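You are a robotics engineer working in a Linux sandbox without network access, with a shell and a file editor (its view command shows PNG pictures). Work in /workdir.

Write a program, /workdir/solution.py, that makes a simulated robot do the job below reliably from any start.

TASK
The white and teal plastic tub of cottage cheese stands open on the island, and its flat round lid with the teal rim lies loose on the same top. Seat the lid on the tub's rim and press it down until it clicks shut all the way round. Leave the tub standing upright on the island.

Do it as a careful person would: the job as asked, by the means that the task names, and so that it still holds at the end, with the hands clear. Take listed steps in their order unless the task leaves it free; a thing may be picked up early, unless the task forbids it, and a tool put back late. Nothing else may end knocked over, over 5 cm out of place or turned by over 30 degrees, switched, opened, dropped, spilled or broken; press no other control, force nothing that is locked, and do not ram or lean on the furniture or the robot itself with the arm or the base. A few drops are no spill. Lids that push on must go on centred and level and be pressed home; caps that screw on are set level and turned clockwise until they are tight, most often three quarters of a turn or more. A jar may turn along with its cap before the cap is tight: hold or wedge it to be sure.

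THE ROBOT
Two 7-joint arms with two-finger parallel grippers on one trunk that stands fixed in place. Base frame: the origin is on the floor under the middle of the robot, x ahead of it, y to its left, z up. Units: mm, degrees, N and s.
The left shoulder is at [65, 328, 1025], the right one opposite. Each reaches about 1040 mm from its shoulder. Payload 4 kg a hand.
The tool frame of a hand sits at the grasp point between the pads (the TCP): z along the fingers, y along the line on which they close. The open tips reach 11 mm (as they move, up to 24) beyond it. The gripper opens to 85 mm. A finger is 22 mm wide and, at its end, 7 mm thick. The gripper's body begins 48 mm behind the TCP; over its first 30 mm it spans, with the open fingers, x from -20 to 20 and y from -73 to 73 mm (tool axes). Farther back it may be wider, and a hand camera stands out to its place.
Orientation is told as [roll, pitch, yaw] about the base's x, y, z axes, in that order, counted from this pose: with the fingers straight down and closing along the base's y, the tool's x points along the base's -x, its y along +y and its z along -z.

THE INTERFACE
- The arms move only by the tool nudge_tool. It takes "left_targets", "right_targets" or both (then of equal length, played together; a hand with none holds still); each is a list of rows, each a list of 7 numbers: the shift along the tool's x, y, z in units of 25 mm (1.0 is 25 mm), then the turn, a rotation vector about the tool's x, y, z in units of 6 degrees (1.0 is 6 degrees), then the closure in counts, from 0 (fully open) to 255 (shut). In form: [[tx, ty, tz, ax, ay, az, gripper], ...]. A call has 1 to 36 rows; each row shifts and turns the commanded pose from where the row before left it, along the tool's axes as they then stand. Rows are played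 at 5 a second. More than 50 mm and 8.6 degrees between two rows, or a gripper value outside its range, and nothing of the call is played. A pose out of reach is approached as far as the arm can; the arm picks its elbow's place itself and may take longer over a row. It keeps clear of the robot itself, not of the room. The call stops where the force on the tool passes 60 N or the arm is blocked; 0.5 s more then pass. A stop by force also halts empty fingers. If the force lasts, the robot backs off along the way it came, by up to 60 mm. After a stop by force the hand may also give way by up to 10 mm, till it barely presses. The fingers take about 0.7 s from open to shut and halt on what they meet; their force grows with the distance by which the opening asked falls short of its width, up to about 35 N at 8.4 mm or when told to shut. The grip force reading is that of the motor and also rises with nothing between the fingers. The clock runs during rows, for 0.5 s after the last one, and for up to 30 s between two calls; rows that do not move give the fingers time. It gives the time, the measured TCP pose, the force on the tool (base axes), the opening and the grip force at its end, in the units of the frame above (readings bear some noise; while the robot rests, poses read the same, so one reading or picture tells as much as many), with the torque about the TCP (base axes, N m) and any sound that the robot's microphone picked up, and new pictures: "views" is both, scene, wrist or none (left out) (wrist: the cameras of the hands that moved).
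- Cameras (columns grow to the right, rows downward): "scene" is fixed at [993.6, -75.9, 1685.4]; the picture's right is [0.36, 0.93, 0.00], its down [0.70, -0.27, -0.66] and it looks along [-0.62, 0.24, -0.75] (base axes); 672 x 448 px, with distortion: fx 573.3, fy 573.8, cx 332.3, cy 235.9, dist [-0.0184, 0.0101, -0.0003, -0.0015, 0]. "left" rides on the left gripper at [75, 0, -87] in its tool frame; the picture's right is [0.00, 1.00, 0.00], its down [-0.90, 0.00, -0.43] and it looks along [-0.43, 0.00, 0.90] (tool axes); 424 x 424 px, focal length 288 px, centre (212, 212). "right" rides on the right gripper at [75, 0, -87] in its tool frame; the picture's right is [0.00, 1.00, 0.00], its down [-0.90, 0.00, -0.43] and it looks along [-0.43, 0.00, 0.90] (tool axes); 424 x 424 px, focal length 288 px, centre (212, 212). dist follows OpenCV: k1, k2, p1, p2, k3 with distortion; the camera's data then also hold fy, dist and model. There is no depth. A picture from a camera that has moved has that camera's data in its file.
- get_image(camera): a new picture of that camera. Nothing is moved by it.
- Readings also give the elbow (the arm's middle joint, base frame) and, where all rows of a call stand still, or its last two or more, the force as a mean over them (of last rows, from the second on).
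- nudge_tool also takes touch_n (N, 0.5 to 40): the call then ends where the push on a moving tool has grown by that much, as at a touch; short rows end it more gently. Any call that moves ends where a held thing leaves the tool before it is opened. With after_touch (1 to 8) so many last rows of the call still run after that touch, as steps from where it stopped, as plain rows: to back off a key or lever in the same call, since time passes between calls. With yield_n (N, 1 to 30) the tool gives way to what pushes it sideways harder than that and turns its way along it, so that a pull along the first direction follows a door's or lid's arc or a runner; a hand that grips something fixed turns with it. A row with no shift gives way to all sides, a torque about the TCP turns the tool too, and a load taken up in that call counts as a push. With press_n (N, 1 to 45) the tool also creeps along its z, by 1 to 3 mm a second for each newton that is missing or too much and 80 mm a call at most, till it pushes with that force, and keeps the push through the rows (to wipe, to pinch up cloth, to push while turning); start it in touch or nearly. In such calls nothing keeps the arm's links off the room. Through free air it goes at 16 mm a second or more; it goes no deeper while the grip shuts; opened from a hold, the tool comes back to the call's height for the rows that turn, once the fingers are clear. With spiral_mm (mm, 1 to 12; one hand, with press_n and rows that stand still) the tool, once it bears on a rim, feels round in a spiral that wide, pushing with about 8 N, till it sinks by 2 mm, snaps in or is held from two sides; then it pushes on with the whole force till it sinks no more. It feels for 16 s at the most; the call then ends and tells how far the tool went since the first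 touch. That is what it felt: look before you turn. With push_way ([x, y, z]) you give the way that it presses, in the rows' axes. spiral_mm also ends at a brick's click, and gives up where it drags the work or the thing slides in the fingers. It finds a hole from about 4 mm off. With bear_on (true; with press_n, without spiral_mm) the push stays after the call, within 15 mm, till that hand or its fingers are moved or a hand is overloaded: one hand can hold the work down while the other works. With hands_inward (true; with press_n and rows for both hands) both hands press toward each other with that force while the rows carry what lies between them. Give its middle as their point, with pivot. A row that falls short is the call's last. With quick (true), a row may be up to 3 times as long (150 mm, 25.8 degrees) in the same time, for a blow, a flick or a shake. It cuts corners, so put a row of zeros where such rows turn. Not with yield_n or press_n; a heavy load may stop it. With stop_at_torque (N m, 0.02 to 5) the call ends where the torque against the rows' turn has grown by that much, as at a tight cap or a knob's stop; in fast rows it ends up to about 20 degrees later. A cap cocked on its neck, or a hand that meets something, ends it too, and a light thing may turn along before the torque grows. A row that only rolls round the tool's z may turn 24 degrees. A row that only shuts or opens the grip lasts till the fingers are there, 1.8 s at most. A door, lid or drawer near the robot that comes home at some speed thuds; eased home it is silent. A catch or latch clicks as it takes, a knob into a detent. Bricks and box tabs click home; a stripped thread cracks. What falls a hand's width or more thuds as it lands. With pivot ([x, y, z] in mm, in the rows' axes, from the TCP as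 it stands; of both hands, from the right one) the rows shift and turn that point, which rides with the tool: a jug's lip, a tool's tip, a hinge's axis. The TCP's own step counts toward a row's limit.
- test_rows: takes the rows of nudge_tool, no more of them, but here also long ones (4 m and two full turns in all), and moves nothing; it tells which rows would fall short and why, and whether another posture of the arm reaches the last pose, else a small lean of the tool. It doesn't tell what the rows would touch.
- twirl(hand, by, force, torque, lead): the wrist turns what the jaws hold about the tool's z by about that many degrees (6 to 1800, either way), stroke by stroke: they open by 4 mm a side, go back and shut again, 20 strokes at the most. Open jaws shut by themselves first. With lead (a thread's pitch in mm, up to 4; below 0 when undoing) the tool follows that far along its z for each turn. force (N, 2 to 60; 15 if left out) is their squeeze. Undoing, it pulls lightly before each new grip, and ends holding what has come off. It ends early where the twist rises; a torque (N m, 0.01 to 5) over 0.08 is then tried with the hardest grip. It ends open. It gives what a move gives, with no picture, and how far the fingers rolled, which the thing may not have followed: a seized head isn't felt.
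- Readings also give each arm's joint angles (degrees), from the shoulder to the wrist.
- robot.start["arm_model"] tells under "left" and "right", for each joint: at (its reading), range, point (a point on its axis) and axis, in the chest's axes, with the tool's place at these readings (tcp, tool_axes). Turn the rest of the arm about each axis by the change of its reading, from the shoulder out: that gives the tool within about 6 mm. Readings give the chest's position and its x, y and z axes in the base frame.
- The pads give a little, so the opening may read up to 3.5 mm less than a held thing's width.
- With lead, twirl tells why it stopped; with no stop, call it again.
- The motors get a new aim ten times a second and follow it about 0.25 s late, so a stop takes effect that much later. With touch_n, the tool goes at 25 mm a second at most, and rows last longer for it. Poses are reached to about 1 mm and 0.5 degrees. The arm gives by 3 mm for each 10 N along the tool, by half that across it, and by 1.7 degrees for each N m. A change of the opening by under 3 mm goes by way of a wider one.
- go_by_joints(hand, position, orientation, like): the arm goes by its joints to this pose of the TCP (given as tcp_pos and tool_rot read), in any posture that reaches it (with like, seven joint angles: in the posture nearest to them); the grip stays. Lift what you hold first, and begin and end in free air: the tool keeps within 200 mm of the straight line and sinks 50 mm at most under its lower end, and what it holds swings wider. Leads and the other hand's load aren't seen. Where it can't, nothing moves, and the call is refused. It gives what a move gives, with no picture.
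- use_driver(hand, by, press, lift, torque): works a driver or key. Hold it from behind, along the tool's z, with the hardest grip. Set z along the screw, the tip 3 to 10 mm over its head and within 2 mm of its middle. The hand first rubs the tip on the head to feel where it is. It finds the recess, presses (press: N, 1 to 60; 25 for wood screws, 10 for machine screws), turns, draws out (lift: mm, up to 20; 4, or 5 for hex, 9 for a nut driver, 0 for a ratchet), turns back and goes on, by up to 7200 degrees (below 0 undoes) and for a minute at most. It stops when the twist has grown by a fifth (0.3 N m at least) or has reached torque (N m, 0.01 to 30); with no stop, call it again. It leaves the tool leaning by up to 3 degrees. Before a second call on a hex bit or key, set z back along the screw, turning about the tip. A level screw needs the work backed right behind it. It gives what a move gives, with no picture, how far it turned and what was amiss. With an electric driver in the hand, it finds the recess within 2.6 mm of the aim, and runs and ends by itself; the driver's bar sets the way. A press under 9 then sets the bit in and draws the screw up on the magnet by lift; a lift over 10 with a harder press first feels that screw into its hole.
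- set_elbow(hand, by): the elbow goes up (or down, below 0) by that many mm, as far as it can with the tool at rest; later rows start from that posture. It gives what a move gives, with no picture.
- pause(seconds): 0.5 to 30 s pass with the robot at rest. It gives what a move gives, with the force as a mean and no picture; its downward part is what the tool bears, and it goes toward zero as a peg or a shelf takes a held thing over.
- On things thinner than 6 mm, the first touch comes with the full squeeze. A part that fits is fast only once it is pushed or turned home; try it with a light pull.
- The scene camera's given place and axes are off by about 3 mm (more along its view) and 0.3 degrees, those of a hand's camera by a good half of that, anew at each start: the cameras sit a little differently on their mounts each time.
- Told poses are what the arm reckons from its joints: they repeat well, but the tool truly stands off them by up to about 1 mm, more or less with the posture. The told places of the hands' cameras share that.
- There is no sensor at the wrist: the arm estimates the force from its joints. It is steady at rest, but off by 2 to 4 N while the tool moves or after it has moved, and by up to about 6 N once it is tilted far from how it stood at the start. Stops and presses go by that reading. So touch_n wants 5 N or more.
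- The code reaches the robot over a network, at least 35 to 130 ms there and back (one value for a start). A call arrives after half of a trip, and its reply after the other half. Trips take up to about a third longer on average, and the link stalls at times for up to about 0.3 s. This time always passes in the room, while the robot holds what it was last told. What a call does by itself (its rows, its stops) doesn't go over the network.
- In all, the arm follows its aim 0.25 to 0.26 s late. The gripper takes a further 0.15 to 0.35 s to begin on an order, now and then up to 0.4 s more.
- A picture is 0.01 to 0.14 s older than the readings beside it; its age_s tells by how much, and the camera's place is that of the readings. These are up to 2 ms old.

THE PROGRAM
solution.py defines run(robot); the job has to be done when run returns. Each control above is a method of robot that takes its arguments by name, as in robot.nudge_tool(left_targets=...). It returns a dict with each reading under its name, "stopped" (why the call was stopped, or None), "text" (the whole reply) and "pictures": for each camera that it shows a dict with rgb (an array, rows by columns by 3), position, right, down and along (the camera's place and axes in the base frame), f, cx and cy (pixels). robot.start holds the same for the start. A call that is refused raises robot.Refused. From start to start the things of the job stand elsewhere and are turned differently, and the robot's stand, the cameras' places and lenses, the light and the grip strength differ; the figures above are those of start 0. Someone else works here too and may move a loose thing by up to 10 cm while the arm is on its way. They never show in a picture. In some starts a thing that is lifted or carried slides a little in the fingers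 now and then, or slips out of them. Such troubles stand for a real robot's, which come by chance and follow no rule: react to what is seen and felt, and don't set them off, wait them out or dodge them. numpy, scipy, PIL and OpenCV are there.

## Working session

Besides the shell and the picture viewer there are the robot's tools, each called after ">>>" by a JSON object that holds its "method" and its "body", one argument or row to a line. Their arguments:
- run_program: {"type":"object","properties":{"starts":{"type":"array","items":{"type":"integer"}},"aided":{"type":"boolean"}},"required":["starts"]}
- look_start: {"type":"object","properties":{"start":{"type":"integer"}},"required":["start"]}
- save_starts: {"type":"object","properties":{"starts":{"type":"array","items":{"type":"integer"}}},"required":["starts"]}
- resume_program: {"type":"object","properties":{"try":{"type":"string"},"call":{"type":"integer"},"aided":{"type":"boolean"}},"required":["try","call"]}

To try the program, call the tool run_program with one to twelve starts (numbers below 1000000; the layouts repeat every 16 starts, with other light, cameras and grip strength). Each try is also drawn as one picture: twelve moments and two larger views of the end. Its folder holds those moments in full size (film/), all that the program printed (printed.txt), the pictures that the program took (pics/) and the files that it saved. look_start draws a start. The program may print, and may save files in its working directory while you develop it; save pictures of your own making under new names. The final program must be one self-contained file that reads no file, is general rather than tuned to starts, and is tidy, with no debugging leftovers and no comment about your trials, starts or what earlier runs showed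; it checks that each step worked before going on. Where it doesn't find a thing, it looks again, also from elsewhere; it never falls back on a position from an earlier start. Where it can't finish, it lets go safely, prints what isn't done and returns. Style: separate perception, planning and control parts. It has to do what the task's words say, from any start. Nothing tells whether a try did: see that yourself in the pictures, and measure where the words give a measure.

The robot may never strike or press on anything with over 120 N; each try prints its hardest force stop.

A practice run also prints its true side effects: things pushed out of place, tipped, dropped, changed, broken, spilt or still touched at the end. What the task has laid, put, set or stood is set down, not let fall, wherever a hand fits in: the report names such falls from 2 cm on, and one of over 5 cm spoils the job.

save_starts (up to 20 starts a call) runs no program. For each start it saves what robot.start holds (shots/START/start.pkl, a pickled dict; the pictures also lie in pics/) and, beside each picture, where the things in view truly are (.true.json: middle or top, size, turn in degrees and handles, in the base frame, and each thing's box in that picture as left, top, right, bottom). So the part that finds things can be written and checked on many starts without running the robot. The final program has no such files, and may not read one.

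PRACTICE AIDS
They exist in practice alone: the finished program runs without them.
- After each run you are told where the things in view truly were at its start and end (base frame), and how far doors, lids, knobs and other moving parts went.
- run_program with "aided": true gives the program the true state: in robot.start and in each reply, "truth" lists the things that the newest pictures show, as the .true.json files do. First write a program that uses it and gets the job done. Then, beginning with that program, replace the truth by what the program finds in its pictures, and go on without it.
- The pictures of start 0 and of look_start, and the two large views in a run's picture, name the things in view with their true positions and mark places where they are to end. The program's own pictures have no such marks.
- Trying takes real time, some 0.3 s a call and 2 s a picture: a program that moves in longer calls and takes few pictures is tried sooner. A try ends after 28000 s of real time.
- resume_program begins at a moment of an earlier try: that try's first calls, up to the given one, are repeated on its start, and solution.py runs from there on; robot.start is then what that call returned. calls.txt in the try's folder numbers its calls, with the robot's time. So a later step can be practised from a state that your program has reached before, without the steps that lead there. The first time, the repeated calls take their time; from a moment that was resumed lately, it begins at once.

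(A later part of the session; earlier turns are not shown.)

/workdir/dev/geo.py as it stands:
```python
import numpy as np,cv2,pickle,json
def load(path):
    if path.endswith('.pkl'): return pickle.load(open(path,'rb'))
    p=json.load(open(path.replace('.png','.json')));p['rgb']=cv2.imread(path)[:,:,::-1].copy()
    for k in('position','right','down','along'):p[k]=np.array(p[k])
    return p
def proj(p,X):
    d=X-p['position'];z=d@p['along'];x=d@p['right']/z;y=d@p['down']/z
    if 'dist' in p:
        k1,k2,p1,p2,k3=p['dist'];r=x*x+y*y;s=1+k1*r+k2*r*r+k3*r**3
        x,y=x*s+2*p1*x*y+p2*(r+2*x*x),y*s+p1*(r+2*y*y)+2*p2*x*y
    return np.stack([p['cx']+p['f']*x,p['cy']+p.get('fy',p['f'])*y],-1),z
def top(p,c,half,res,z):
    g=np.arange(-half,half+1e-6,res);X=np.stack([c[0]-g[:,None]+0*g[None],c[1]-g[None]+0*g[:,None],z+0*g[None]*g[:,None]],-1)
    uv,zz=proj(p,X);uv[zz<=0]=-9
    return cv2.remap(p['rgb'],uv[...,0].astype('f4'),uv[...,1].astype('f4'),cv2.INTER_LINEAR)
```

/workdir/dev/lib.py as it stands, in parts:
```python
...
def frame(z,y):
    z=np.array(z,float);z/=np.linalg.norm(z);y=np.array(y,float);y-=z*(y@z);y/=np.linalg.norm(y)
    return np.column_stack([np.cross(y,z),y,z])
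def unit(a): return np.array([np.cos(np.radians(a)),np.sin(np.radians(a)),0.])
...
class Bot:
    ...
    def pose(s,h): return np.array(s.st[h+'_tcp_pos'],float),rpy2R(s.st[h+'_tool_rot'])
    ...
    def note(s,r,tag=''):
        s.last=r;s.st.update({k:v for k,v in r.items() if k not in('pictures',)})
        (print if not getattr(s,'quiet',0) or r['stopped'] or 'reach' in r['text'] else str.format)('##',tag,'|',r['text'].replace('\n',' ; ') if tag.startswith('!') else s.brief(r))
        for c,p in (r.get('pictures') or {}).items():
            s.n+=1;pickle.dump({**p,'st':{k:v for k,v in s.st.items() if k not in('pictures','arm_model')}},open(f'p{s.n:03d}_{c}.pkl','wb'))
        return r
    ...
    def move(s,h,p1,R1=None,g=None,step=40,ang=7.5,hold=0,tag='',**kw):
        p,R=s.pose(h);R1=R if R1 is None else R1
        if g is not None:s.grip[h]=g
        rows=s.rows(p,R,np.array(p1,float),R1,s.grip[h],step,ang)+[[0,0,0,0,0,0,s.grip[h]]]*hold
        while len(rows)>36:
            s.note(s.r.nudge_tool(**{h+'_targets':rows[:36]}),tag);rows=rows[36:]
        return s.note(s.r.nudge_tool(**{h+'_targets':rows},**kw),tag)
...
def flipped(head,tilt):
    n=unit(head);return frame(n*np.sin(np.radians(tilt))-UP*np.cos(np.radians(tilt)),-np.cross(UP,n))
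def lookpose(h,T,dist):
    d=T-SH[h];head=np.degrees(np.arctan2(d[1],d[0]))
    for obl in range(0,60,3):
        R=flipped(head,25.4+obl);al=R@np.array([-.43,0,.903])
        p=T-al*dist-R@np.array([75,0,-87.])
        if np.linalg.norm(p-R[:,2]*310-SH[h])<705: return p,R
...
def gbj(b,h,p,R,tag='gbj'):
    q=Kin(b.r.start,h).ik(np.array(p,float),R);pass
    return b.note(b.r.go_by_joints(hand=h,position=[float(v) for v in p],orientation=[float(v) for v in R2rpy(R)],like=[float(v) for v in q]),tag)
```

View /workdir/dev/v.png

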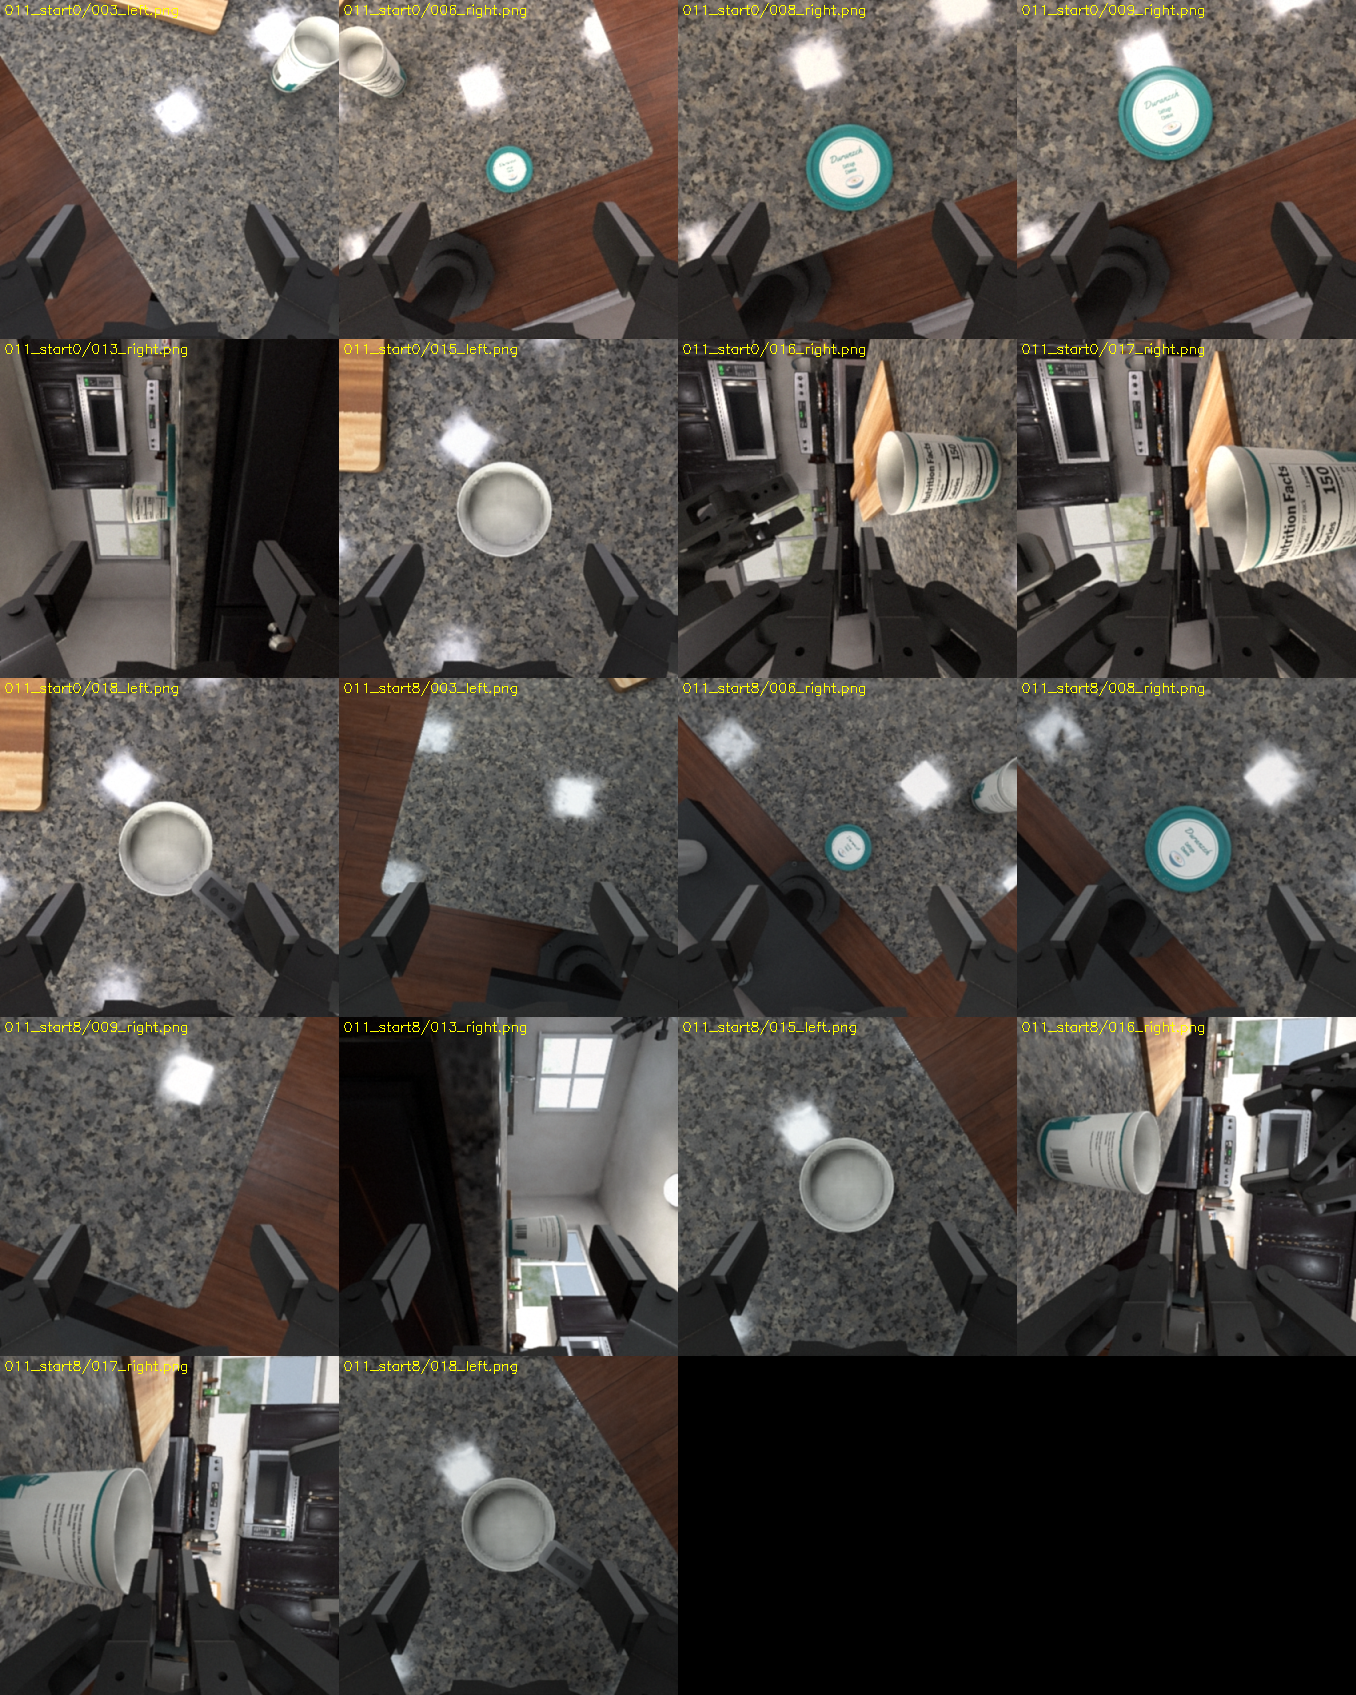

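>>> {"method": "run_program", "body": {
  "starts": [1,2,3,4,5,6,7,9,10,11,13,14],
  "aided": true
}}

```text
start 1: the program ran to its end; ended at 36 s after 15 calls; force stops 0; side effects: none; picture: runs/012_start1/film.png
truly, at the start (base frame, mm): dairy tub middle [498.0, 258.0, 969.0], turned -131.0 degrees; lid middle [679.0, -99.0, 919.0], turned -45.0 degrees
truly, at the end (base frame, mm): dairy tub middle [498.0, 258.0, 969.0], turned -131.0 degrees; lid middle [679.0, -99.0, 919.0], turned -45.0 degrees
truly, parts that move: island cupboard right door turns from 0 (shut) to 95 (open) degrees: 0 at the start, 0 to 0 on the way, 0 at the end

start 2: the program ran to its end; ended at 42 s after 15 calls; force stops 0; side effects: none; picture: runs/012_start2/film.png
truly, at the start (base frame, mm): dairy tub middle [479.0, 175.0, 969.0], turned 15.0 degrees; lid middle [643.0, -63.0, 919.0], turned -45.0 degrees
truly, at the end (base frame, mm): dairy tub middle [479.0, 175.0, 969.0], turned 15.0 degrees; lid middle [643.0, -63.0, 919.0], turned -45.0 degrees
truly, parts that move: island cupboard right door turns from 0 (shut) to 95 (open) degrees: 0 at the start, 0 to 0 on the way, 0 at the end
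## near | [None, 39.3, [-37.3, 48.7, -83.0, 145.0, -0.1, -55.0, 138.8], [302.1, -528.1, 1307.1], 'row 4 (row 4: joint 4 at its end (1 is at the shoulder); short by 20.0 mm and 1.0 degrees)']

start 3: the program ran to its end; ended at 38 s after 15 calls; force stops 0; side effects: none; picture: runs/012_start3/film.png
truly, at the start (base frame, mm): dairy tub middle [545.0, 59.0, 969.0], turned -99.0 degrees; lid middle [679.0, -99.0, 919.0], turned -45.0 degrees
truly, at the end (base frame, mm): dairy tub middle [545.0, 59.0, 969.0], turned -99.0 degrees; lid middle [679.0, -99.0, 919.0], turned -45.0 degrees
truly, parts that move: island cupboard right door turns from 0 (shut) to 95 (open) degrees: 0 at the start, 0 to 0 on the way, 0 at the end
## near | [None, 35.9, [-13.7, 19.7, -22.1, 145.0, 36.6, -67.1, 85.9], [194.1, -369.0, 1421.9], 'row 4 (row 4: joint 4 at its end (1 is at the shoulder); short by 32.0 mm and 2.0 degrees)']

start 4: the program ran to its end; ended at 39 s after 15 calls; force stops 0; side effects: none; picture: runs/012_start4/film.png
truly, at the start (base frame, mm): dairy tub middle [774.0, 223.0, 969.0], turned -83.0 degrees; lid middle [679.0, -169.0, 919.0], turned -45.0 degrees
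truly, at the end (base frame, mm): dairy tub middle [774.0, 223.0, 969.0], turned -83.0 degrees; lid middle [679.0, -169.0, 919.0], turned -45.0 degrees; large paddle board middle [1008.0, 556.0, 922.0], turned -99.0 degrees
truly, parts that move: island cupboard right door turns from 0 (shut) to 95 (open) degrees: 0 at the start, 0 to 0 on the way, 0 at the end

start 5: the program ran to its end; ended at 40 s after 15 calls; force stops 0; side effects: none; picture: runs/012_start5/film.png
truly, at the start (base frame, mm): dairy tub middle [637.0, 131.0, 969.0], turned -118.0 degrees; lid middle [714.0, -134.0, 919.0], turned -45.0 degrees
truly, at the end (base frame, mm): dairy tub middle [637.0, 131.0, 969.0], turned -118.0 degrees; lid middle [714.0, -134.0, 919.0], turned -45.0 degrees
truly, parts that move: island cupboard right door turns from 0 (shut) to 95 (open) degrees: 0 at the start, 0 to 0 on the way, 0 at the end

start 6: the program ran to its end; ended at 41 s after 15 calls; force stops 0; side effects: none; picture: runs/012_start6/film.png
truly, at the start (base frame, mm): dairy tub middle [544.0, 95.0, 969.0], turned -35.0 degrees; lid middle [679.0, -170.0, 919.0], turned -45.0 degrees
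truly, at the end (base frame, mm): dairy tub middle [544.0, 95.0, 969.0], turned -35.0 degrees; lid middle [679.0, -170.0, 919.0], turned -45.0 degrees
truly, parts that move: island cupboard right door turns from 0 (shut) to 95 (open) degrees: 0 at the start, 0 to 0 on the way, 0 at the end
## near | [None, 38.8, [-47.7, 45.5, -82.8, 145.0, -176.2, 50.0, 133.2], [251.1, -555.9, 1323.9], 'row 6 (row 6: joint 4, 5 at its end (1 is at the shoulder); short by 38.0 mm and 1.0 degrees)']

start 7: the program ran to its end; ended at 37 s after 15 calls; force stops 0; side effects: none; picture: runs/012_start7/film.png
truly, at the start (base frame, mm): dairy tub middle [737.0, 262.0, 969.0], turned -162.0 degrees
truly, at the end (base frame, mm): dairy tub middle [737.0, 262.0, 969.0], turned -162.0 degrees; lid middle [714.0, -134.0, 919.0], turned -45.0 degrees

start 9: the program ran to its end; ended at 37 s after 15 calls; force stops 0; side effects: none; picture: runs/012_start9/film.png
truly, at the start (base frame, mm): dairy tub middle [778.0, -21.0, 969.0], turned 123.0 degrees; lid middle [679.0, -99.0, 919.0], turned -45.0 degrees
truly, at the end (base frame, mm): dairy tub middle [778.0, -21.0, 969.0], turned 123.0 degrees; lid middle [679.0, -99.0, 919.0], turned -45.0 degrees
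truly, parts that move: island cupboard right door turns from 0 (shut) to 95 (open) degrees: 0 at the start, 0 to 0 on the way, 0 at the end

start 10: the program ran to its end; ended at 39 s after 15 calls; force stops 0; side effects: none; picture: runs/012_start10/film.png
truly, at the start (base frame, mm): dairy tub middle [452.0, 398.0, 969.0], turned -171.0 degrees; lid middle [679.0, -99.0, 919.0], turned -45.0 degrees
truly, at the end (base frame, mm): dairy tub middle [452.0, 398.0, 969.0], turned -171.0 degrees
truly, parts that move: island cupboard right door turns from 0 (shut) to 95 (open) degrees: 0 at the start, 0 to 0 on the way, 0 at the end

start 11: the program ran to its end; ended at 36 s after 15 calls; force stops 0; side effects: none; picture: runs/012_start11/film.png
truly, at the start (base frame, mm): dairy tub middle [593.0, 104.0, 969.0], turned -79.0 degrees; lid middle [643.0, -134.0, 919.0], turned -45.0 degrees
truly, at the end (base frame, mm): dairy tub middle [593.0, 104.0, 969.0], turned -79.0 degrees; lid middle [643.0, -134.0, 919.0], turned -45.0 degrees
truly, parts that move: island cupboard right door turns from 0 (shut) to 95 (open) degrees: 0 at the start, 0 to 0 on the way, 0 at the end

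start 13: the program ran to its end; ended at 37 s after 15 calls; force stops 0; side effects: none; picture: runs/012_start13/film.png
truly, at the start (base frame, mm): dairy tub middle [691.0, 120.0, 969.0], turned -14.0 degrees; lid middle [643.0, -134.0, 919.0], turned -45.0 degrees
truly, at the end (base frame, mm): dairy tub middle [691.0, 120.0, 969.0], turned -14.0 degrees; lid middle [643.0, -134.0, 919.0], turned -45.0 degrees
truly, parts that move: island cupboard right door turns from 0 (shut) to 95 (open) degrees: 0 at the start, 0 to 0 on the way, 0 at the end

start 14: the program ran to its end; ended at 40 s after 15 calls; force stops 0; side effects: none; picture: runs/012_start14/film.png
truly, at the start (base frame, mm): dairy tub middle [804.0, 260.0, 969.0], turned -49.0 degrees; lid middle [643.0, -64.0, 919.0], turned -45.0 degrees
truly, at the end (base frame, mm): dairy tub middle [804.0, 260.0, 969.0], turned -49.0 degrees; lid middle [643.0, -64.0, 919.0], turned -45.0 degrees; large paddle board middle [972.0, 662.0, 922.0], turned -99.0 degrees
truly, parts that move: island cupboard right door turns from 0 (shut) to 95 (open) degrees: 0 at the start, 0 to 0 on the way, 0 at the end
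```

```bash
cd /workdir; mkdir -p src; cat > src/a_head.py <<'E'
"""Put the loose lid on the cottage cheese tub and press it shut.

The lid is wider than the gripper. One hand draws it partly over an edge of
the island, pinches it there, hooks it over the tub's rim and slides out. The
other hand watches from above and then presses the lid until it clicks.

Units: mm, degrees, N. Poses are (position, axes) in the base frame.
"""
from collections import namedtuple

import cv2
import numpy as np
from scipy.spatial.transform import Rotation

# The things.
LID_RADIUS = 49.0
LID_HEIGHT = 9.5
LABEL_RADIUS = 34.5
LABEL_DEPTH = 1.0       # the label lies this much below the lid's top
LID_RISE = 4.5          # a loose lid on the tub stands this much above the rim
TUB_RADIUS = 45.0
TUB_FOOT_RADIUS = 35.0
TUB_HEIGHT = 109.3

# The hands, in tool axes.
CAMERA_PLACE = np.array([75.0, 0.0, -87.0])
CAMERA_LEAN = 25.4
FULL_GAP = 85.0
TIP_REACH = 24.0
FINGER_HALF_WIDTH = 11.0

UP = np.array([0.0, 0.0, 1.0])


class Setback(Exception):
    """A step did not work out."""


def direction(heading):
    """Level unit vector at this angle from the base's x."""
    angle = np.radians(heading)
    return np.stack([np.cos(angle), np.sin(angle), np.zeros_like(angle)], axis=-1)


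def heading_of(vector):
    return np.degrees(np.arctan2(vector[1], vector[0]))


def level(vector):
    return vector * np.array([1.0, 1.0, 0.0])


def at_height(point, height):
    return np.array([point[0], point[1], height])


def length(vector):
    return np.linalg.norm(vector, axis=-1)


E
cat > src/b_perc.py <<'E'
# ----------------------------------------------------------------------------
# Perception
# ----------------------------------------------------------------------------

Circle = namedtuple("Circle", "centre radius share")
Lid = namedtuple("Lid", "top face_up")
Edge = namedtuple("Edge", "inward offset first last")


class View:
    """One picture with its camera, and the colour maps made from it."""

    def __init__(self, picture, tool=None, gap=FULL_GAP):
        self.origin = np.array(picture["position"], float)
        self.axes = np.array([picture[k] for k in ("right", "down", "along")], float)
        self.matrix = np.array([[picture["f"], 0, picture["cx"]],
                                [0, picture.get("fy", picture["f"]), picture["cy"]],
                                [0, 0, 1]], float)
        self.distortion = np.array(picture.get("dist", np.zeros(5)), float)
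        rgb = np.asarray(picture["rgb"], np.float32)
        self.free = np.ones(rgb.shape[:2], np.float32)
        if tool is not None:
            self._mask_fingers(tool, gap)

        soft = cv2.GaussianBlur(rgb, (0, 0), 1.5)
        high, low = soft.max(axis=2), soft.min(axis=2)
        plain = (high - low < 0.3 * high) & (high > 40) & (self.free > 0)
        grey = np.median(soft[plain], axis=0) if plain.sum() > 500 else np.full(3, 100.0)
        balanced = cv2.GaussianBlur(rgb, (0, 0), 0.7) / grey.astype(np.float32)
        red, green, blue = cv2.split(balanced)
        self.red = red
        self.light = (red + green + blue) / 3
        self.teal = (np.minimum(green, blue) - red) / (self.light + 0.2)
        self.brown = (red - np.minimum(green, blue)) / (self.light + 0.1)

    def _mask_fingers(self, tool, gap):
        position, axes = tool
        half = gap / 2
        tip = (13, half - 2, half + 12, TIP_REACH + 2 - 13 * (gap / FULL_GAP) ** 2)
        pad = (14, half - 2, half + 20, tip[3] - 42)
        knuckle = (21, half - 2, half + 36, tip[3] - 44)
        palm = (22, min(half, 10) - 2, 75, -64)
        for pair in ((tip, pad), (knuckle, palm), (palm, (40, -2, 40, -66))):
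            for side in (-1, 1):
                corners = np.array([[sign * x, side * y, z] for x, inner, outer, z in pair
                                    for sign in (-1, 1) for y in (inner, outer)])
                pixels = self.project(position + corners @ axes.T)
                cv2.fillConvexPoly(self.free, cv2.convexHull(pixels.astype(np.int32)), 0)

    def project(self, points):
        local = (points - self.origin) @ self.axes.T
        depth = np.maximum(local[..., 2], 1.0)
        x, y = np.clip(local[..., 0] / depth, -4, 4), np.clip(local[..., 1] / depth, -4, 4)
        k1, k2, p1, p2, k3 = self.distortion
        r2 = np.minimum(x * x + y * y, 1.0)
        gain = 1 + r2 * (k1 + r2 * (k2 + r2 * k3))
        bent = np.stack([x * gain + 2 * p1 * x * y + p2 * (r2 + 2 * x * x),
                         y * gain + 2 * p2 * x * y + p1 * (r2 + 2 * y * y)], axis=-1)
        pixels = bent * self.matrix.diagonal()[:2] + self.matrix[:2, 2] - 0.5
        return np.where(local[..., 2:] > 1.0, pixels, -1000.0)

    def rays(self, pixels):
        flat = cv2.undistortPoints(pixels.reshape(-1, 1, 2) + 0.5, self.matrix, self.distortion)
        return np.column_stack([flat[:, 0], np.ones(len(flat))]) @ self.axes

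    def sample(self, image, points):
        """Values of a map at a 2-D array of points; NaN where they are hidden."""
        pixels = self.project(points).astype(np.float32)
        values = cv2.remap(image, pixels, None, cv2.INTER_LINEAR)
        seen = cv2.remap(self.free, pixels, None, cv2.INTER_LINEAR) > 0.99
        return np.where(seen, values, np.nan)

    def slide_to_height(self, point, height):
        """The point on the same line of sight at another height."""
        ray = point - self.origin
        return self.origin + ray * (height - self.origin[2]) / ray[2]

    def true_place(self, circle, radius):
        """Where a circle of known radius has to be to look like this one."""
        return self.origin + (circle.centre - self.origin) * radius / circle.radius


def ring_of(normal, count=72):
    """Unit vectors all round a normal."""
    first = np.cross([0.0, 1.0, 0.0], normal)
    first /= length(first)
    angles = np.linspace(0, 2 * np.pi, count, endpoint=False)
    return np.outer(np.cos(angles), first) + np.outer(np.sin(angles), np.cross(normal, first))


def fit_circle(view, image, centre, radius, reach, least_step, normal=UP, spokes=None):
    """Fit the circle, within reach of a guess, across which the map falls outward.

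    The result's share tells how much of the whole round lies on it.
    """
    full = ring_of(normal)
    spokes = full if spokes is None else spokes
    pixel = length(centre - view.origin) / view.matrix[0, 0]
    tolerance = max(0.5, 0.7 * pixel)
    random = np.random.default_rng(0)
    share = 0.0
    for span in (max(reach, 4 * pixel), 4 * pixel):
        radii = radius + np.arange(-span, span, pixel / 4)
        profiles = view.sample(image, centre + spokes[:, None] * radii[:, None])
        falls = np.nan_to_num(profiles[:, :-8] - profiles[:, 8:])
        peak = falls.max(axis=1)
        found = peak > least_step
        if found.sum() < 12:
            return None
        near = np.abs(np.arange(falls.shape[1]) - falls.argmax(axis=1)[:, None]) <= 6
        weights = (np.maximum(falls - peak[:, None] / 2, 0) * near)[found]
        offsets = spokes[found] * (weights @ radii[4:-4] / weights.sum(axis=1))[:, None]

        # |p - c| = r is linear in c and in r^2 - |c|^2.
        plane = full[[0, len(full) // 4]]
        points = offsets @ plane.T
        design = np.column_stack([2 * points, np.ones(len(points))])
        squares = (points ** 2).sum(axis=1)
        picks = random.integers(len(points), size=(150, 3))
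        trials = (np.linalg.pinv(design[picks]) @ squares[picks][..., None])[..., 0]
        sizes = np.sqrt(np.abs(trials[:, 2] + (trials[:, :2] ** 2).sum(axis=1)))
        misses = np.abs(length(points - trials[:, None, :2]) - sizes[:, None])
        misses[np.abs(sizes - radius) > span] = np.inf
        on = misses[np.minimum(misses, tolerance).sum(axis=1).argmin()] < tolerance
        for _ in range(2):
            if on.sum() < 12:
                return None
            best = np.linalg.lstsq(design[on], squares[on], rcond=None)[0]
            radius = np.sqrt(best[2] + best[:2] @ best[:2])
            on = np.abs(length(points - best[:2]) - radius) < tolerance
        centre = centre + best[:2] @ plane
        share = on.sum() / len(full)
    return Circle(centre, radius, share)


def share_above(view, image, centre, radius, threshold, normal=UP):
    """How much of the visible part of a ring exceeds a threshold."""
    values = view.sample(image, (centre + radius * ring_of(normal))[None])
    return (values > threshold).sum() / max(np.isfinite(values).sum(), 1)


def fit_label(view, guess, reach, normal=UP):
    """The white label inside the lid's teal ring, in the plane through the guess."""
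    label = fit_circle(view, view.red, guess, LABEL_RADIUS, reach, 0.15, normal)
    if label is None or label.share < 0.4:
        return None
    inside, outside = (share_above(view, view.teal, label.centre, k * label.radius, 0.15, normal)
                       for k in (0.8, 1.2))
    return label if inside < 0.3 and outside > 0.7 else None


def find_lid(view):
    """The lid, lying level anywhere in this view, placed by its apparent size."""
    teal = ((view.teal > 0.25) & (view.free > 0)).astype(np.uint8)
    teal = cv2.morphologyEx(teal, cv2.MORPH_OPEN, np.ones((2, 2)))
    outlines = cv2.findContours(teal, cv2.RETR_EXTERNAL, cv2.CHAIN_APPROX_NONE)[0]
    for outline in sorted(outlines, key=len, reverse=True)[:8]:
        rays = view.rays(outline.astype(float))
        if len(outline) < 50 or rays[:, 2].max() > -0.3:
            continue
        middle, size = cv2.minEnclosingCircle((rays[:, :2] / -rays[:, 2:]).astype(np.float32))
        guess = view.origin + np.array([*middle, -1.0]) * LID_RADIUS / size
        label = fit_label(view, guess, 11.0)
        if label is not None:
            return Lid(view.true_place(label, LABEL_RADIUS) + UP * LABEL_DEPTH, True)
        rim = fit_circle(view, view.teal, guess, LID_RADIUS, 6.0, 0.15)
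        if rim is not None and rim.share > 0.55 and all(
                share_above(view, view.teal, rim.centre, r, 0.2) > 0.9 for r in (10, 25, 40)):
            return Lid(view.true_place(rim, LID_RADIUS), False)
    return None


def tub_candidates(views, table, count=3):
    """Likely places of the tub's rim, best first, by its bright outline on the dark top."""
    xs, ys = np.meshgrid(np.arange(150, 1100, 8.0), np.arange(-700, 700, 8.0))
    places = np.column_stack([xs.ravel(), ys.ravel(), np.full(xs.size, table + TUB_HEIGHT)])
    spokes = ring_of(UP, 20)
    total = np.zeros(len(places))
    for view in views:
        shrink = 1 - TUB_HEIGHT / max(view.origin[2] - table, 1.0)
        if shrink < 0.2:
            continue
        white = np.clip((view.light - 1.1) / 0.3, 0, 1) * (view.brown < 0.25)
        tub_like = cv2.GaussianBlur(np.maximum(white, view.teal > 0.3).astype(np.float32),
                                    (0, 0), 1.5)
        # The foot as it appears in the plane of the rim, and the outline round both.
        to_foot = level(view.origin - places) * (1 - shrink)
        foot_radius = TUB_FOOT_RADIUS * shrink
        on_foot = (to_foot @ spokes.T + foot_radius > TUB_RADIUS)[..., None]
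        outline = places[:, None] + np.where(on_foot, to_foot[:, None] + foot_radius * spokes,
                                             TUB_RADIUS * spokes)
        core = places[:, None] + to_foot[:, None] * np.linspace(-0.1, 1, len(spokes))[:, None]
        inside, outside, middle = (view.sample(tub_like, points) for points in
                                   (outline - 6 * spokes, outline + 8 * spokes, core))
        score = np.nan_to_num(inside - outside - 0.25) + 0.5 * np.nan_to_num(middle - 0.7)
        total += score.mean(axis=1)
    found = []
    while len(found) < count and total.max() > 0.15:
        found.append(places[total.argmax()])
        total[length(places - found[-1]) < 70] = 0
    return found


def fit_tub(view, guess, reach=20.0):
    """The middle of the open tub's rim, seen from above, at the guess's height."""
    rim = Circle(guess, TUB_RADIUS, 0.0)
    for span in (reach, 4.0):
        spokes = ring_of(UP)
        taper = (TUB_RADIUS - TUB_FOOT_RADIUS) / TUB_HEIGHT
        wall_hidden = (spokes - taper * UP) @ (view.origin - rim.centre) < TUB_RADIUS
        rim = fit_circle(view, view.light, rim.centre, TUB_RADIUS, span, 0.12,
                         spokes=spokes[wall_hidden])
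        if rim is None:
            return None
    round_enough = rim.share > 0.55 * wall_hidden.mean() and abs(rim.radius - TUB_RADIUS) < 2.0
    white = share_above(view, view.light, rim.centre, TUB_RADIUS - 4, 1.1) > 0.7
    return rim.centre if round_enough and white else None


def find_edges(views, table, around, half_size, cell):
    """Straight edges of the island's top in a square round a point that lies on it.

    An edge is the line inward . p = offset; first and last bound the part seen,
    measured along UP x inward.
    """
    steps = np.arange(-half_size, half_size, cell)
    xs, ys = np.meshgrid(around[0] + steps, around[1] + steps)
    grid = np.stack([xs, ys, np.full_like(xs, table)], axis=-1)
    votes, seen = np.zeros(xs.shape), np.zeros(xs.shape)
    for view in views:
        floor = ((view.brown > 0.3) & (view.light < 1.2)) | (view.light < 0.5)
        stone = view.sample(1 - floor.astype(np.float32), grid)
        votes += np.nan_to_num(stone)
        seen += np.isfinite(stone)
    stone = np.where(seen > 0, votes / np.maximum(seen, 1), 0.5)
    top = (cv2.GaussianBlur(stone, (0, 0), 4.0 / cell) > 0.52) & (seen > 0)
    labels = cv2.connectedComponents(top.astype(np.uint8))[1]
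    nearby = labels[top & (length(level(grid - around)) < 120)]
    if len(nearby) == 0:
        return []
    top = labels == np.bincount(nearby).argmax()
    outline = max(cv2.findContours(top.astype(np.uint8), cv2.RETR_EXTERNAL,
                                   cv2.CHAIN_APPROX_NONE)[0], key=len)[:, 0]
    known = cv2.erode((seen > 0).astype(np.uint8), np.ones((7, 7)), borderValue=0) > 0
    border = grid[outline[:, 1], outline[:, 0]][known[outline[:, 1], outline[:, 0]]]

    edges = []
    normals = direction(np.arange(0.0, 180.0, 0.5))
    band = 1.0 + 1.5 * cell
    while len(border) * cell > 70 and len(edges) < 4:
        depths = np.sort(border @ normals.T, axis=0).T
        counts = np.array([np.searchsorted(d, d + band) - np.arange(len(d)) for d in depths])
        row, column = np.unravel_index(counts.argmax(), counts.shape)
        if counts.max() * cell < 70:
            break
        distance = np.abs(border @ normals[row] - depths[row, column] - band / 2)
        points, border = border[distance < band], border[distance > 4 * band]
        middle = points.mean(axis=0)
        inward = np.array([*np.linalg.svd((points - middle)[:, :2], full_matrices=False)[2][1], 0])
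        inward *= np.sign(((grid[top] - middle) @ inward).mean())
        if ((grid[top] - middle) @ inward < -25).mean() < 0.03:
            along = points @ np.cross(UP, inward)
            edges.append(Edge(inward, middle @ inward - cell / 2, along.min(), along.max()))
    return edges


E
cat > dev/data.py <<'E'
import sys,glob,json,pickle,re
sys.path.insert(0,'/workdir/dev')
from geo import load
exec(open('/workdir/src/a_head.py').read()+open('/workdir/src/b_perc.py').read())
def toolof(p):
    r,d,a=[np.array(p[k]) for k in('right','down','along')];s,c=np.sin(np.radians(25.4)),np.cos(np.radians(25.4))
    z=-s*d+c*a;x=-c*d-s*a;R=np.column_stack([x,r,z]);return np.array(p['position'])-R@CAMERA_PLACE,R
def view(f,gap=85):
    p=load(f);return View(p,None if 'scene' in f else toolof(p),gap)
def truth(s):
    t={}
    for c in('scene','left','right'):
        for q in json.load(open(f'/workdir/shots/{s}/pics/000_{c}.true.json'))['things']:t[q['name']]=np.array(q['centre'])
    return t.get('lid',np.array([714,-134,919.])),t['dairy tub']
RUNS={int(d.split('start')[1]):d for d in glob.glob('/workdir/runs/01[12]_start*')}
np.set_printoptions(precision=1,suppress=True,linewidth=200)
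E
cat > dev/t1.py <<'E'
from data import *
import time
for s in sorted(RUNS):
    lid,tub=truth(s);fs=sorted(glob.glob(RUNS[s]+'/pics/*.png'))
    out=[]
    for f in fs[:8]:
        l=find_lid(view(f));n=f.split('/')[-1][:-4]
        if l: out.append(f"{n[-5:]}:{(l.top-lid-[0,0,4.5])}{'' if l.face_up else 'DOWN'}")
    print(s,' '.join(out))
    t=time.time();c=tub_candidates([view(f) for f in fs[:3]],914);t=time.time()-t
    L=[f for f in fs if 'left' in f][2]
    r=fit_tub(view(L),c[0]+[8,-8,0])
    print('    tub',[ (x-tub)[:2] for x in c],round(t,1),'fit',None if r is None else (r-tub)[:2])
E
python3 dev/t1.py; python3 - <<'E'
import sys;sys.path.insert(0,'/workdir/dev')
from data import *
ims=[]
for f,g in(('runs/002_start0/pics/001_right.png',85),('runs/005_start0/pics/002_right.png',0),('runs/005_start0/pics/007_right.png',35)):
    v=view(f,g);im=cv2.imread(f);im[v.free==0,2]=140;ims.append(im)
cv2.imwrite('dev/v.png',np.hstack(ims))
E
```

```text
0 right:[-19.9   0.1  20.3] scene:[ -9.2  -4.  -20.4] right:[ 2.7 -2.1 -5.5] scene:[ -9.2  -4.  -20.3] right:[ 2.8 -1.2 -2.9] right:[ 3.6 -0.2 -4.6]
    tub [array([ 1., -3.]), array([ -15., -315.])] 0.4 fit [-0.6  3.7]
1 right:[-39.8   9.7  30.2] right:[  0.7  -2.3 -19.1] scene:[ 31.8 -35.4 -62.2] right:[ -0.5  -2.3 -12.6] right:[  0.7  -1.6 -12.4]
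    tub [array([-4.,  2.]), array([  20., -598.]), array([460.,  66.])] 0.4 fit [0.7 2. ]
2 right:[ 5.2  0.3 -7.6] scene:[ -5.3   4.1 -19.9] right:[-0.1  2.3 -9.1] scene:[ -5.5   4.  -20.6] right:[-0.   1.8 -5.7] right:[ 1.1  2.8 -6.6]
    tub [array([-1.,  5.]), array([ 199., -227.])] 0.4 fit [ 0.6 -1.6]
3 right:[ 5.9  1.3 -2.9] right:[-2.8  0.7 -5.5] scene:[-61.3  17.7  61.7] right:[-3.2 -0.  -2.5] right:[-2.6  1.1 -2.9]
    tub [array([13.,  1.])] 0.4 fit [0.6 1.1]
4 right:[ 7.8 -1.5 -9. ] scene:[  5.9  -7.3 -28.9] right:[  0.5   3.  -10.5] scene:[  5.8  -7.3 -28.7] right:[-0.6  3.  -6.2] right:[ 0.9  3.7 -6.1]
    tub [array([ 0., -3.]), array([-112., -387.]), array([ 200., -331.])] 0.4 fit [1.1 0.3]
5 right:[ 5.9  0.4 -8. ] right:[ 4.7 -0.7 -8.7] scene:[ 15.8 -15.8 -33.9] right:[ 3.3  0.2 -2.3] right:[ 3.6  1.  -4. ]
    tub [array([1., 1.]), array([  65., -255.]), array([-223.,   65.])] 0.4 fit [-0.7 -3.3]
6 right:[-17.4  -0.5  15.6] right:[  2.   -1.6 -12.5] scene:[-10.2  -2.2  15.4] right:[ 1.1 -1.3 -8.1] right:[ 2.2 -0.1 -8.6]
    tub [array([ 6., -3.])] 0.4 fit [-0.9 -1.7]
7 right:[-24.1  -0.5  16.5] scene:[ -7.5   0.8 -23. ] right:[  1.9  -0.4 -12.4] scene:[ -7.5   0.8 -22.9] right:[ 1.4 -1.3 -7. ] right:[ 3.4 -0.4 -7. ]
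    tub [array([-3., -2.]), array([  -3., -426.]), array([61., 54.])] 0.4 fit [ 1.1 -3.1]
8 _left:[ 0.1 -0.6 -6.7] scene:[-25.5  17.1 -30.1] right:[-0.3 -3.2 -5.6] scene:[-25.6  17.2 -30.3] right:[-0.3 -2.2 -5.1]
    tub [array([ 1., -1.])] 0.4 fit [-0.5 -0.6]
9 right:[ 7.7  1.7 -6.7] scene:[ -9.3  -9.7 -27.7] right:[-0.5 -1.1 -7.5] scene:[ -9.4 -10.  -28.1] right:[-0.5 -0.3 -4.9] right:[ 0.7  0.6 -6.1]
    tub [array([4., 9.])] 0.4 fit [ 0.3 -2.8]
10 right:[-19.8   7.3  17.7] scene:[-10.2  -1.9 -24.5] right:[ 1.1  1.5 -9.6] scene:[-10.2  -1.9 -24.4] right:[ 0.9  1.  -5.7] right:[ 1.8  2.1 -6.6]
    tub [array([2., 6.]), array([ 258., -490.]), array([426.,  -2.])] 0.4 fit [-1.4  0. ]
11 right:[ 5.1  0.4 -6.2] right:[ 0.7 -1.7 -6.6] scene:[-15.1  10.2  10.8] right:[ 0.5 -0.9 -4.2] right:[ 1.8  0.2 -4.3]
    tub [array([-3.,  4.]), array([349., 276.]), array([ 501., -476.])] 0.4 fit [1.5 2.1]
13 right:[-22.2  -5.   15.3] scene:[ -6.6 -24.8 -36.2] right:[ 1.6  1.6 -8.9] scene:[ -6.6 -24.7 -36.1] right:[ 1.5  1.  -7. ] right:[ 2.   1.2 -7.4]
    tub [array([ 3., -4.])] 0.5 fit [-2.3 -2.5]
14 right:[ 1.2  0.4 -1.5] scene:[ -5.8  11.3 -17.7] right:[ 1.7  1.2 -4. ] scene:[ -5.8  11.3 -17.8] right:[ 1.   0.8 -2.3] right:[ 2.   1.2 -2.3]
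    tub [array([-6.,  8.]), array([-158., -360.]), array([  90., -296.])] 0.5 fit [-0.9 -2.2]
```

View /workdir/dev/v.png

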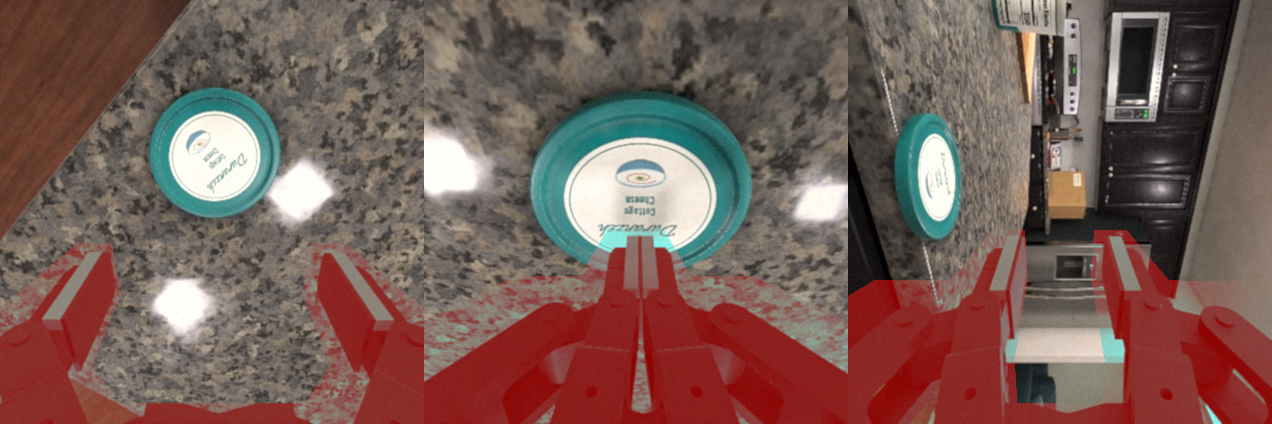

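```bash
cd /workdir; sed -i 's/^LABEL_RADIUS = 34.5/LABEL_RADIUS = 33.8/' src/a_head.py; cat > dev/t2.py <<'E'
from data import *
import time
for s in sorted(RUNS):
    lid,tub=truth(s);fs=sorted(glob.glob(RUNS[s]+'/pics/*.png'));R=[f for f in fs if 'right' in f];L=[f for f in fs if 'left' in f]
    t=time.time();E=find_edges([view(R[0]),view(L[0]),view(R[1]),view(R[2])],914,lid,450,4.0);t=time.time()-t
    f=lambda e:f"h{heading_of(e.inward):.1f} d{lid@e.inward-e.offset:.1f} [{e.first-lid@np.cross(UP,e.inward):.0f},{e.last-lid@np.cross(UP,e.inward):.0f}]"
    n=direction(45.);c=lid-n*60 if s!=8 else np.array([450,-180,914.])
    F=find_edges([view(R[3])],914,c,170,1.5)
    print(s,round(t,1),' | '.join(map(f,E)),'  FINE',' | '.join(map(f,F)))
E
python3 dev/t2.py
```

```text
0 0.2 h45.2 d83.4 [-294,535] | h134.8 d305.9 [-267,50]   FINE h45.0 d79.5 [-179,86]
1 0.1 h45.2 d82.7 [-288,540] | h135.0 d299.3 [-254,51]   FINE h44.8 d82.0 [-187,90]
2 0.1 h45.1 d82.6 [-277,509] | h135.2 d298.3 [-262,49]   FINE h45.2 d79.0 [-178,88]
3 0.1 h45.0 d86.3 [-280,529] | h135.0 d299.0 [-249,51]   FINE h45.1 d82.9 [-184,91]
4 0.1 h45.3 d80.6 [-285,541] | h134.8 d298.5 [-239,47]   FINE h45.1 d78.7 [-193,100]
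5 0.1 h45.5 d81.9 [-294,538] | h135.1 d304.7 [-257,46]   FINE h45.3 d78.7 [-190,94]
6 0.1 h45.0 d81.6 [-291,543] | h135.0 d301.8 [-235,48]   FINE h45.2 d80.1 [-194,99]
7 0.1 h45.0 d83.4 [-288,523] | h135.0 d299.1 [-226,51]   FINE h44.9 d79.8 [-134,140]
8 0.1 h0.0 d80.9 [-294,414] | h90.5 d302.1 [-423,53]   FINE h90.1 d301.4 [-204,69] | h0.2 d80.8 [-287,-89]
9 0.1 h45.1 d86.4 [-280,535] | h134.5 d299.8 [-251,48]   FINE h44.7 d80.8 [-184,91]
10 0.1 h46.3 d81.4 [-293,491] | h134.9 d299.1 [-249,39]   FINE h45.2 d79.0 [-186,87]
11 0.1 h45.2 d84.1 [-288,521] | h135.2 d303.1 [-228,49]   FINE h45.0 d80.5 [-187,93]
13 0.1 h45.4 d82.1 [-285,227] | h134.6 d299.0 [-228,43]   FINE h45.0 d79.5 [-186,93]
14 0.1 h45.2 d82.8 [-288,495] | h134.8 d303.1 [-264,47]   FINE h45.0 d79.5 [-181,88]
```

```bash
cd /workdir; cat > dev/e10.py <<'E'
def run(robot):
    b=Bot(robot);b.quiet=1;b.brief=lambda r:''
    def lidpos():
        b.st['truth']=robot.get_image(camera='right')['truth'];return np.array(b.truth('lid')['centre'])
    lid=lidpos()
    gbj(b,'right',*lookpose('right',lid,300))
    k=0
    for tilt,F,step,sgn,hd in((25,8,5,1,45),(25,8,5,-1,45),(25,15,5,1,45),(25,15,5,-1,45),(25,8,2,1,135),(25,8,2,-1,135),(25,15,12,1,45),(25,15,12,-1,45),(10,8,5,1,135),(10,8,5,-1,135),(25,4,5,1,45),(25,4,5,-1,45)):
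        lid=lidpos();R=flipped(30,tilt);n=unit(hd)*sgn
        tip=lid.copy();tip[2]=923.5
        p=tip-R[:,2]*24+R[:,0]*11
        b.move('right',p+UP*25,R,g=255)
        b.move('right',p+UP*4,R,step=10)
        w=[float(v) for v in R.T@-UP]
        r=robot.nudge_tool(right_targets=[[0,0,0,0,0,0,255]]*6,press_n=F,push_way=w);b.note(r)
        p,_=b.pose('right');f0=r['right_wrist_force']
        r=b.move('right',p+n*60,R,step=step,press_n=F,push_way=w)
        p1,_=b.pose('right')
        b.move('right',p1+UP*35,R,step=12)
        l2=lidpos()
        print(tilt,F,step,sgn,hd,'hand',(p1-p).round(1),'z',p[2],'lid',l2-lid,f0,r['right_wrist_force'],'after',(b.pose('right')[0]-p1).round(1))
E
cat dev/lib.py dev/e10.py > solution.py
```

```text
(no output)
```

>>> {"method": "run_program", "body": {
  "starts": [0],
  "aided": true
}}

```text
start 0: the program ran to its end; ended at 112 s after 86 calls; force stops 0; side effects: none; picture: runs/013_start0/film.png
truly, at the start (base frame, mm): dairy tub middle [709.0, 247.0, 969.0], turned 84.0 degrees; lid middle [643.0, -64.0, 919.0], turned -45.0 degrees
truly, at the end (base frame, mm): dairy tub middle [709.0, 247.0, 969.0], turned 84.0 degrees; lid middle [657.0, -65.0, 919.0], turned -46.0 degrees
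25 8 5 1 45 hand [42.7 42.3  0.1] z 950.0 lid [39. 38.  0.] [-1.2, -1.1, 8.7] [-1.0, -1.9, 7.9] after [ 0.2  0.5 28.3]
25 8 5 -1 45 hand [-40.6 -40.1  -0.1] z 950.2 lid [-35. -35.   0.] [-0.4, -0.8, 7.2] [3.3, 3.4, 7.6] after [-2.  -2.1 27.2]
25 15 5 1 45 hand [44.  40.8 -0.1] z 949.8 lid [42. 39.  0.] [-3.3, -1.2, 14.8] [-3.8, -4.3, 16.5] after [-1.1  1.5 20.4]
25 15 5 -1 45 hand [-38.5 -38.2   0. ] z 949.8 lid [-36. -36.   0.] [-3.5, -2.8, 14.7] [3.9, 4.6, 17.2] after [-4.1 -3.7 18.8]
25 8 2 1 135 hand [-39.3  41.6   0.2] z 949.9 lid [-31.  36.   0.] [-1.3, 0.6, 8.0] [4.6, -3.0, 7.7] after [-3.1  2.6 28.2]
25 8 2 -1 135 hand [ 42.1 -41.   -0.1] z 950.1 lid [ 39. -34.   0.] [0.1, -0.1, 7.9] [-1.0, 3.0, 7.2] after [ 0.6 -2.4 29.7]
25 15 12 1 45 hand [43.  40.9  0.1] z 949.9 lid [40. 37.  0.] [-2.6, -1.2, 15.2] [-2.7, -4.2, 11.9] after [-0.9  1.3 23.7]
25 15 12 -1 45 hand [-37.5 -36.3  -0.1] z 949.9 lid [-39. -38.   0.] [-3.2, -1.6, 14.3] [6.4, 5.7, 17.3] after [-4.3 -5.8 17.1]
10 8 5 1 135 hand [-38.8  40.2   0. ] z 949.2 lid [-34.  36.   0.] [-0.4, 0.4, 8.0] [4.1, -4.4, 7.9] after [-3.3  1.8 29.1]
10 8 5 -1 135 hand [ 41.6 -39.5   0. ] z 949.3 lid [ 37. -34.   0.] [-1.2, -1.3, 7.8] [-1.6, 0.9, 7.3] after [ 1.  -3.4 28.4]
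25 4 5 1 45 hand [41.9 42.4  0.4] z 950.1 lid [22. 20.  0.] [0.1, 0.0, 3.2] [-0.2, -1.8, 2.1] after [-0.1  0.5 34.2]
25 4 5 -1 45 hand [-42.5 -41.6  -0.1] z 950.3 lid [-30. -30.   0.] [0.8, 0.0, 3.6] [2.5, 2.5, 3.2] after [-0.3 -0.9 32.5]
```

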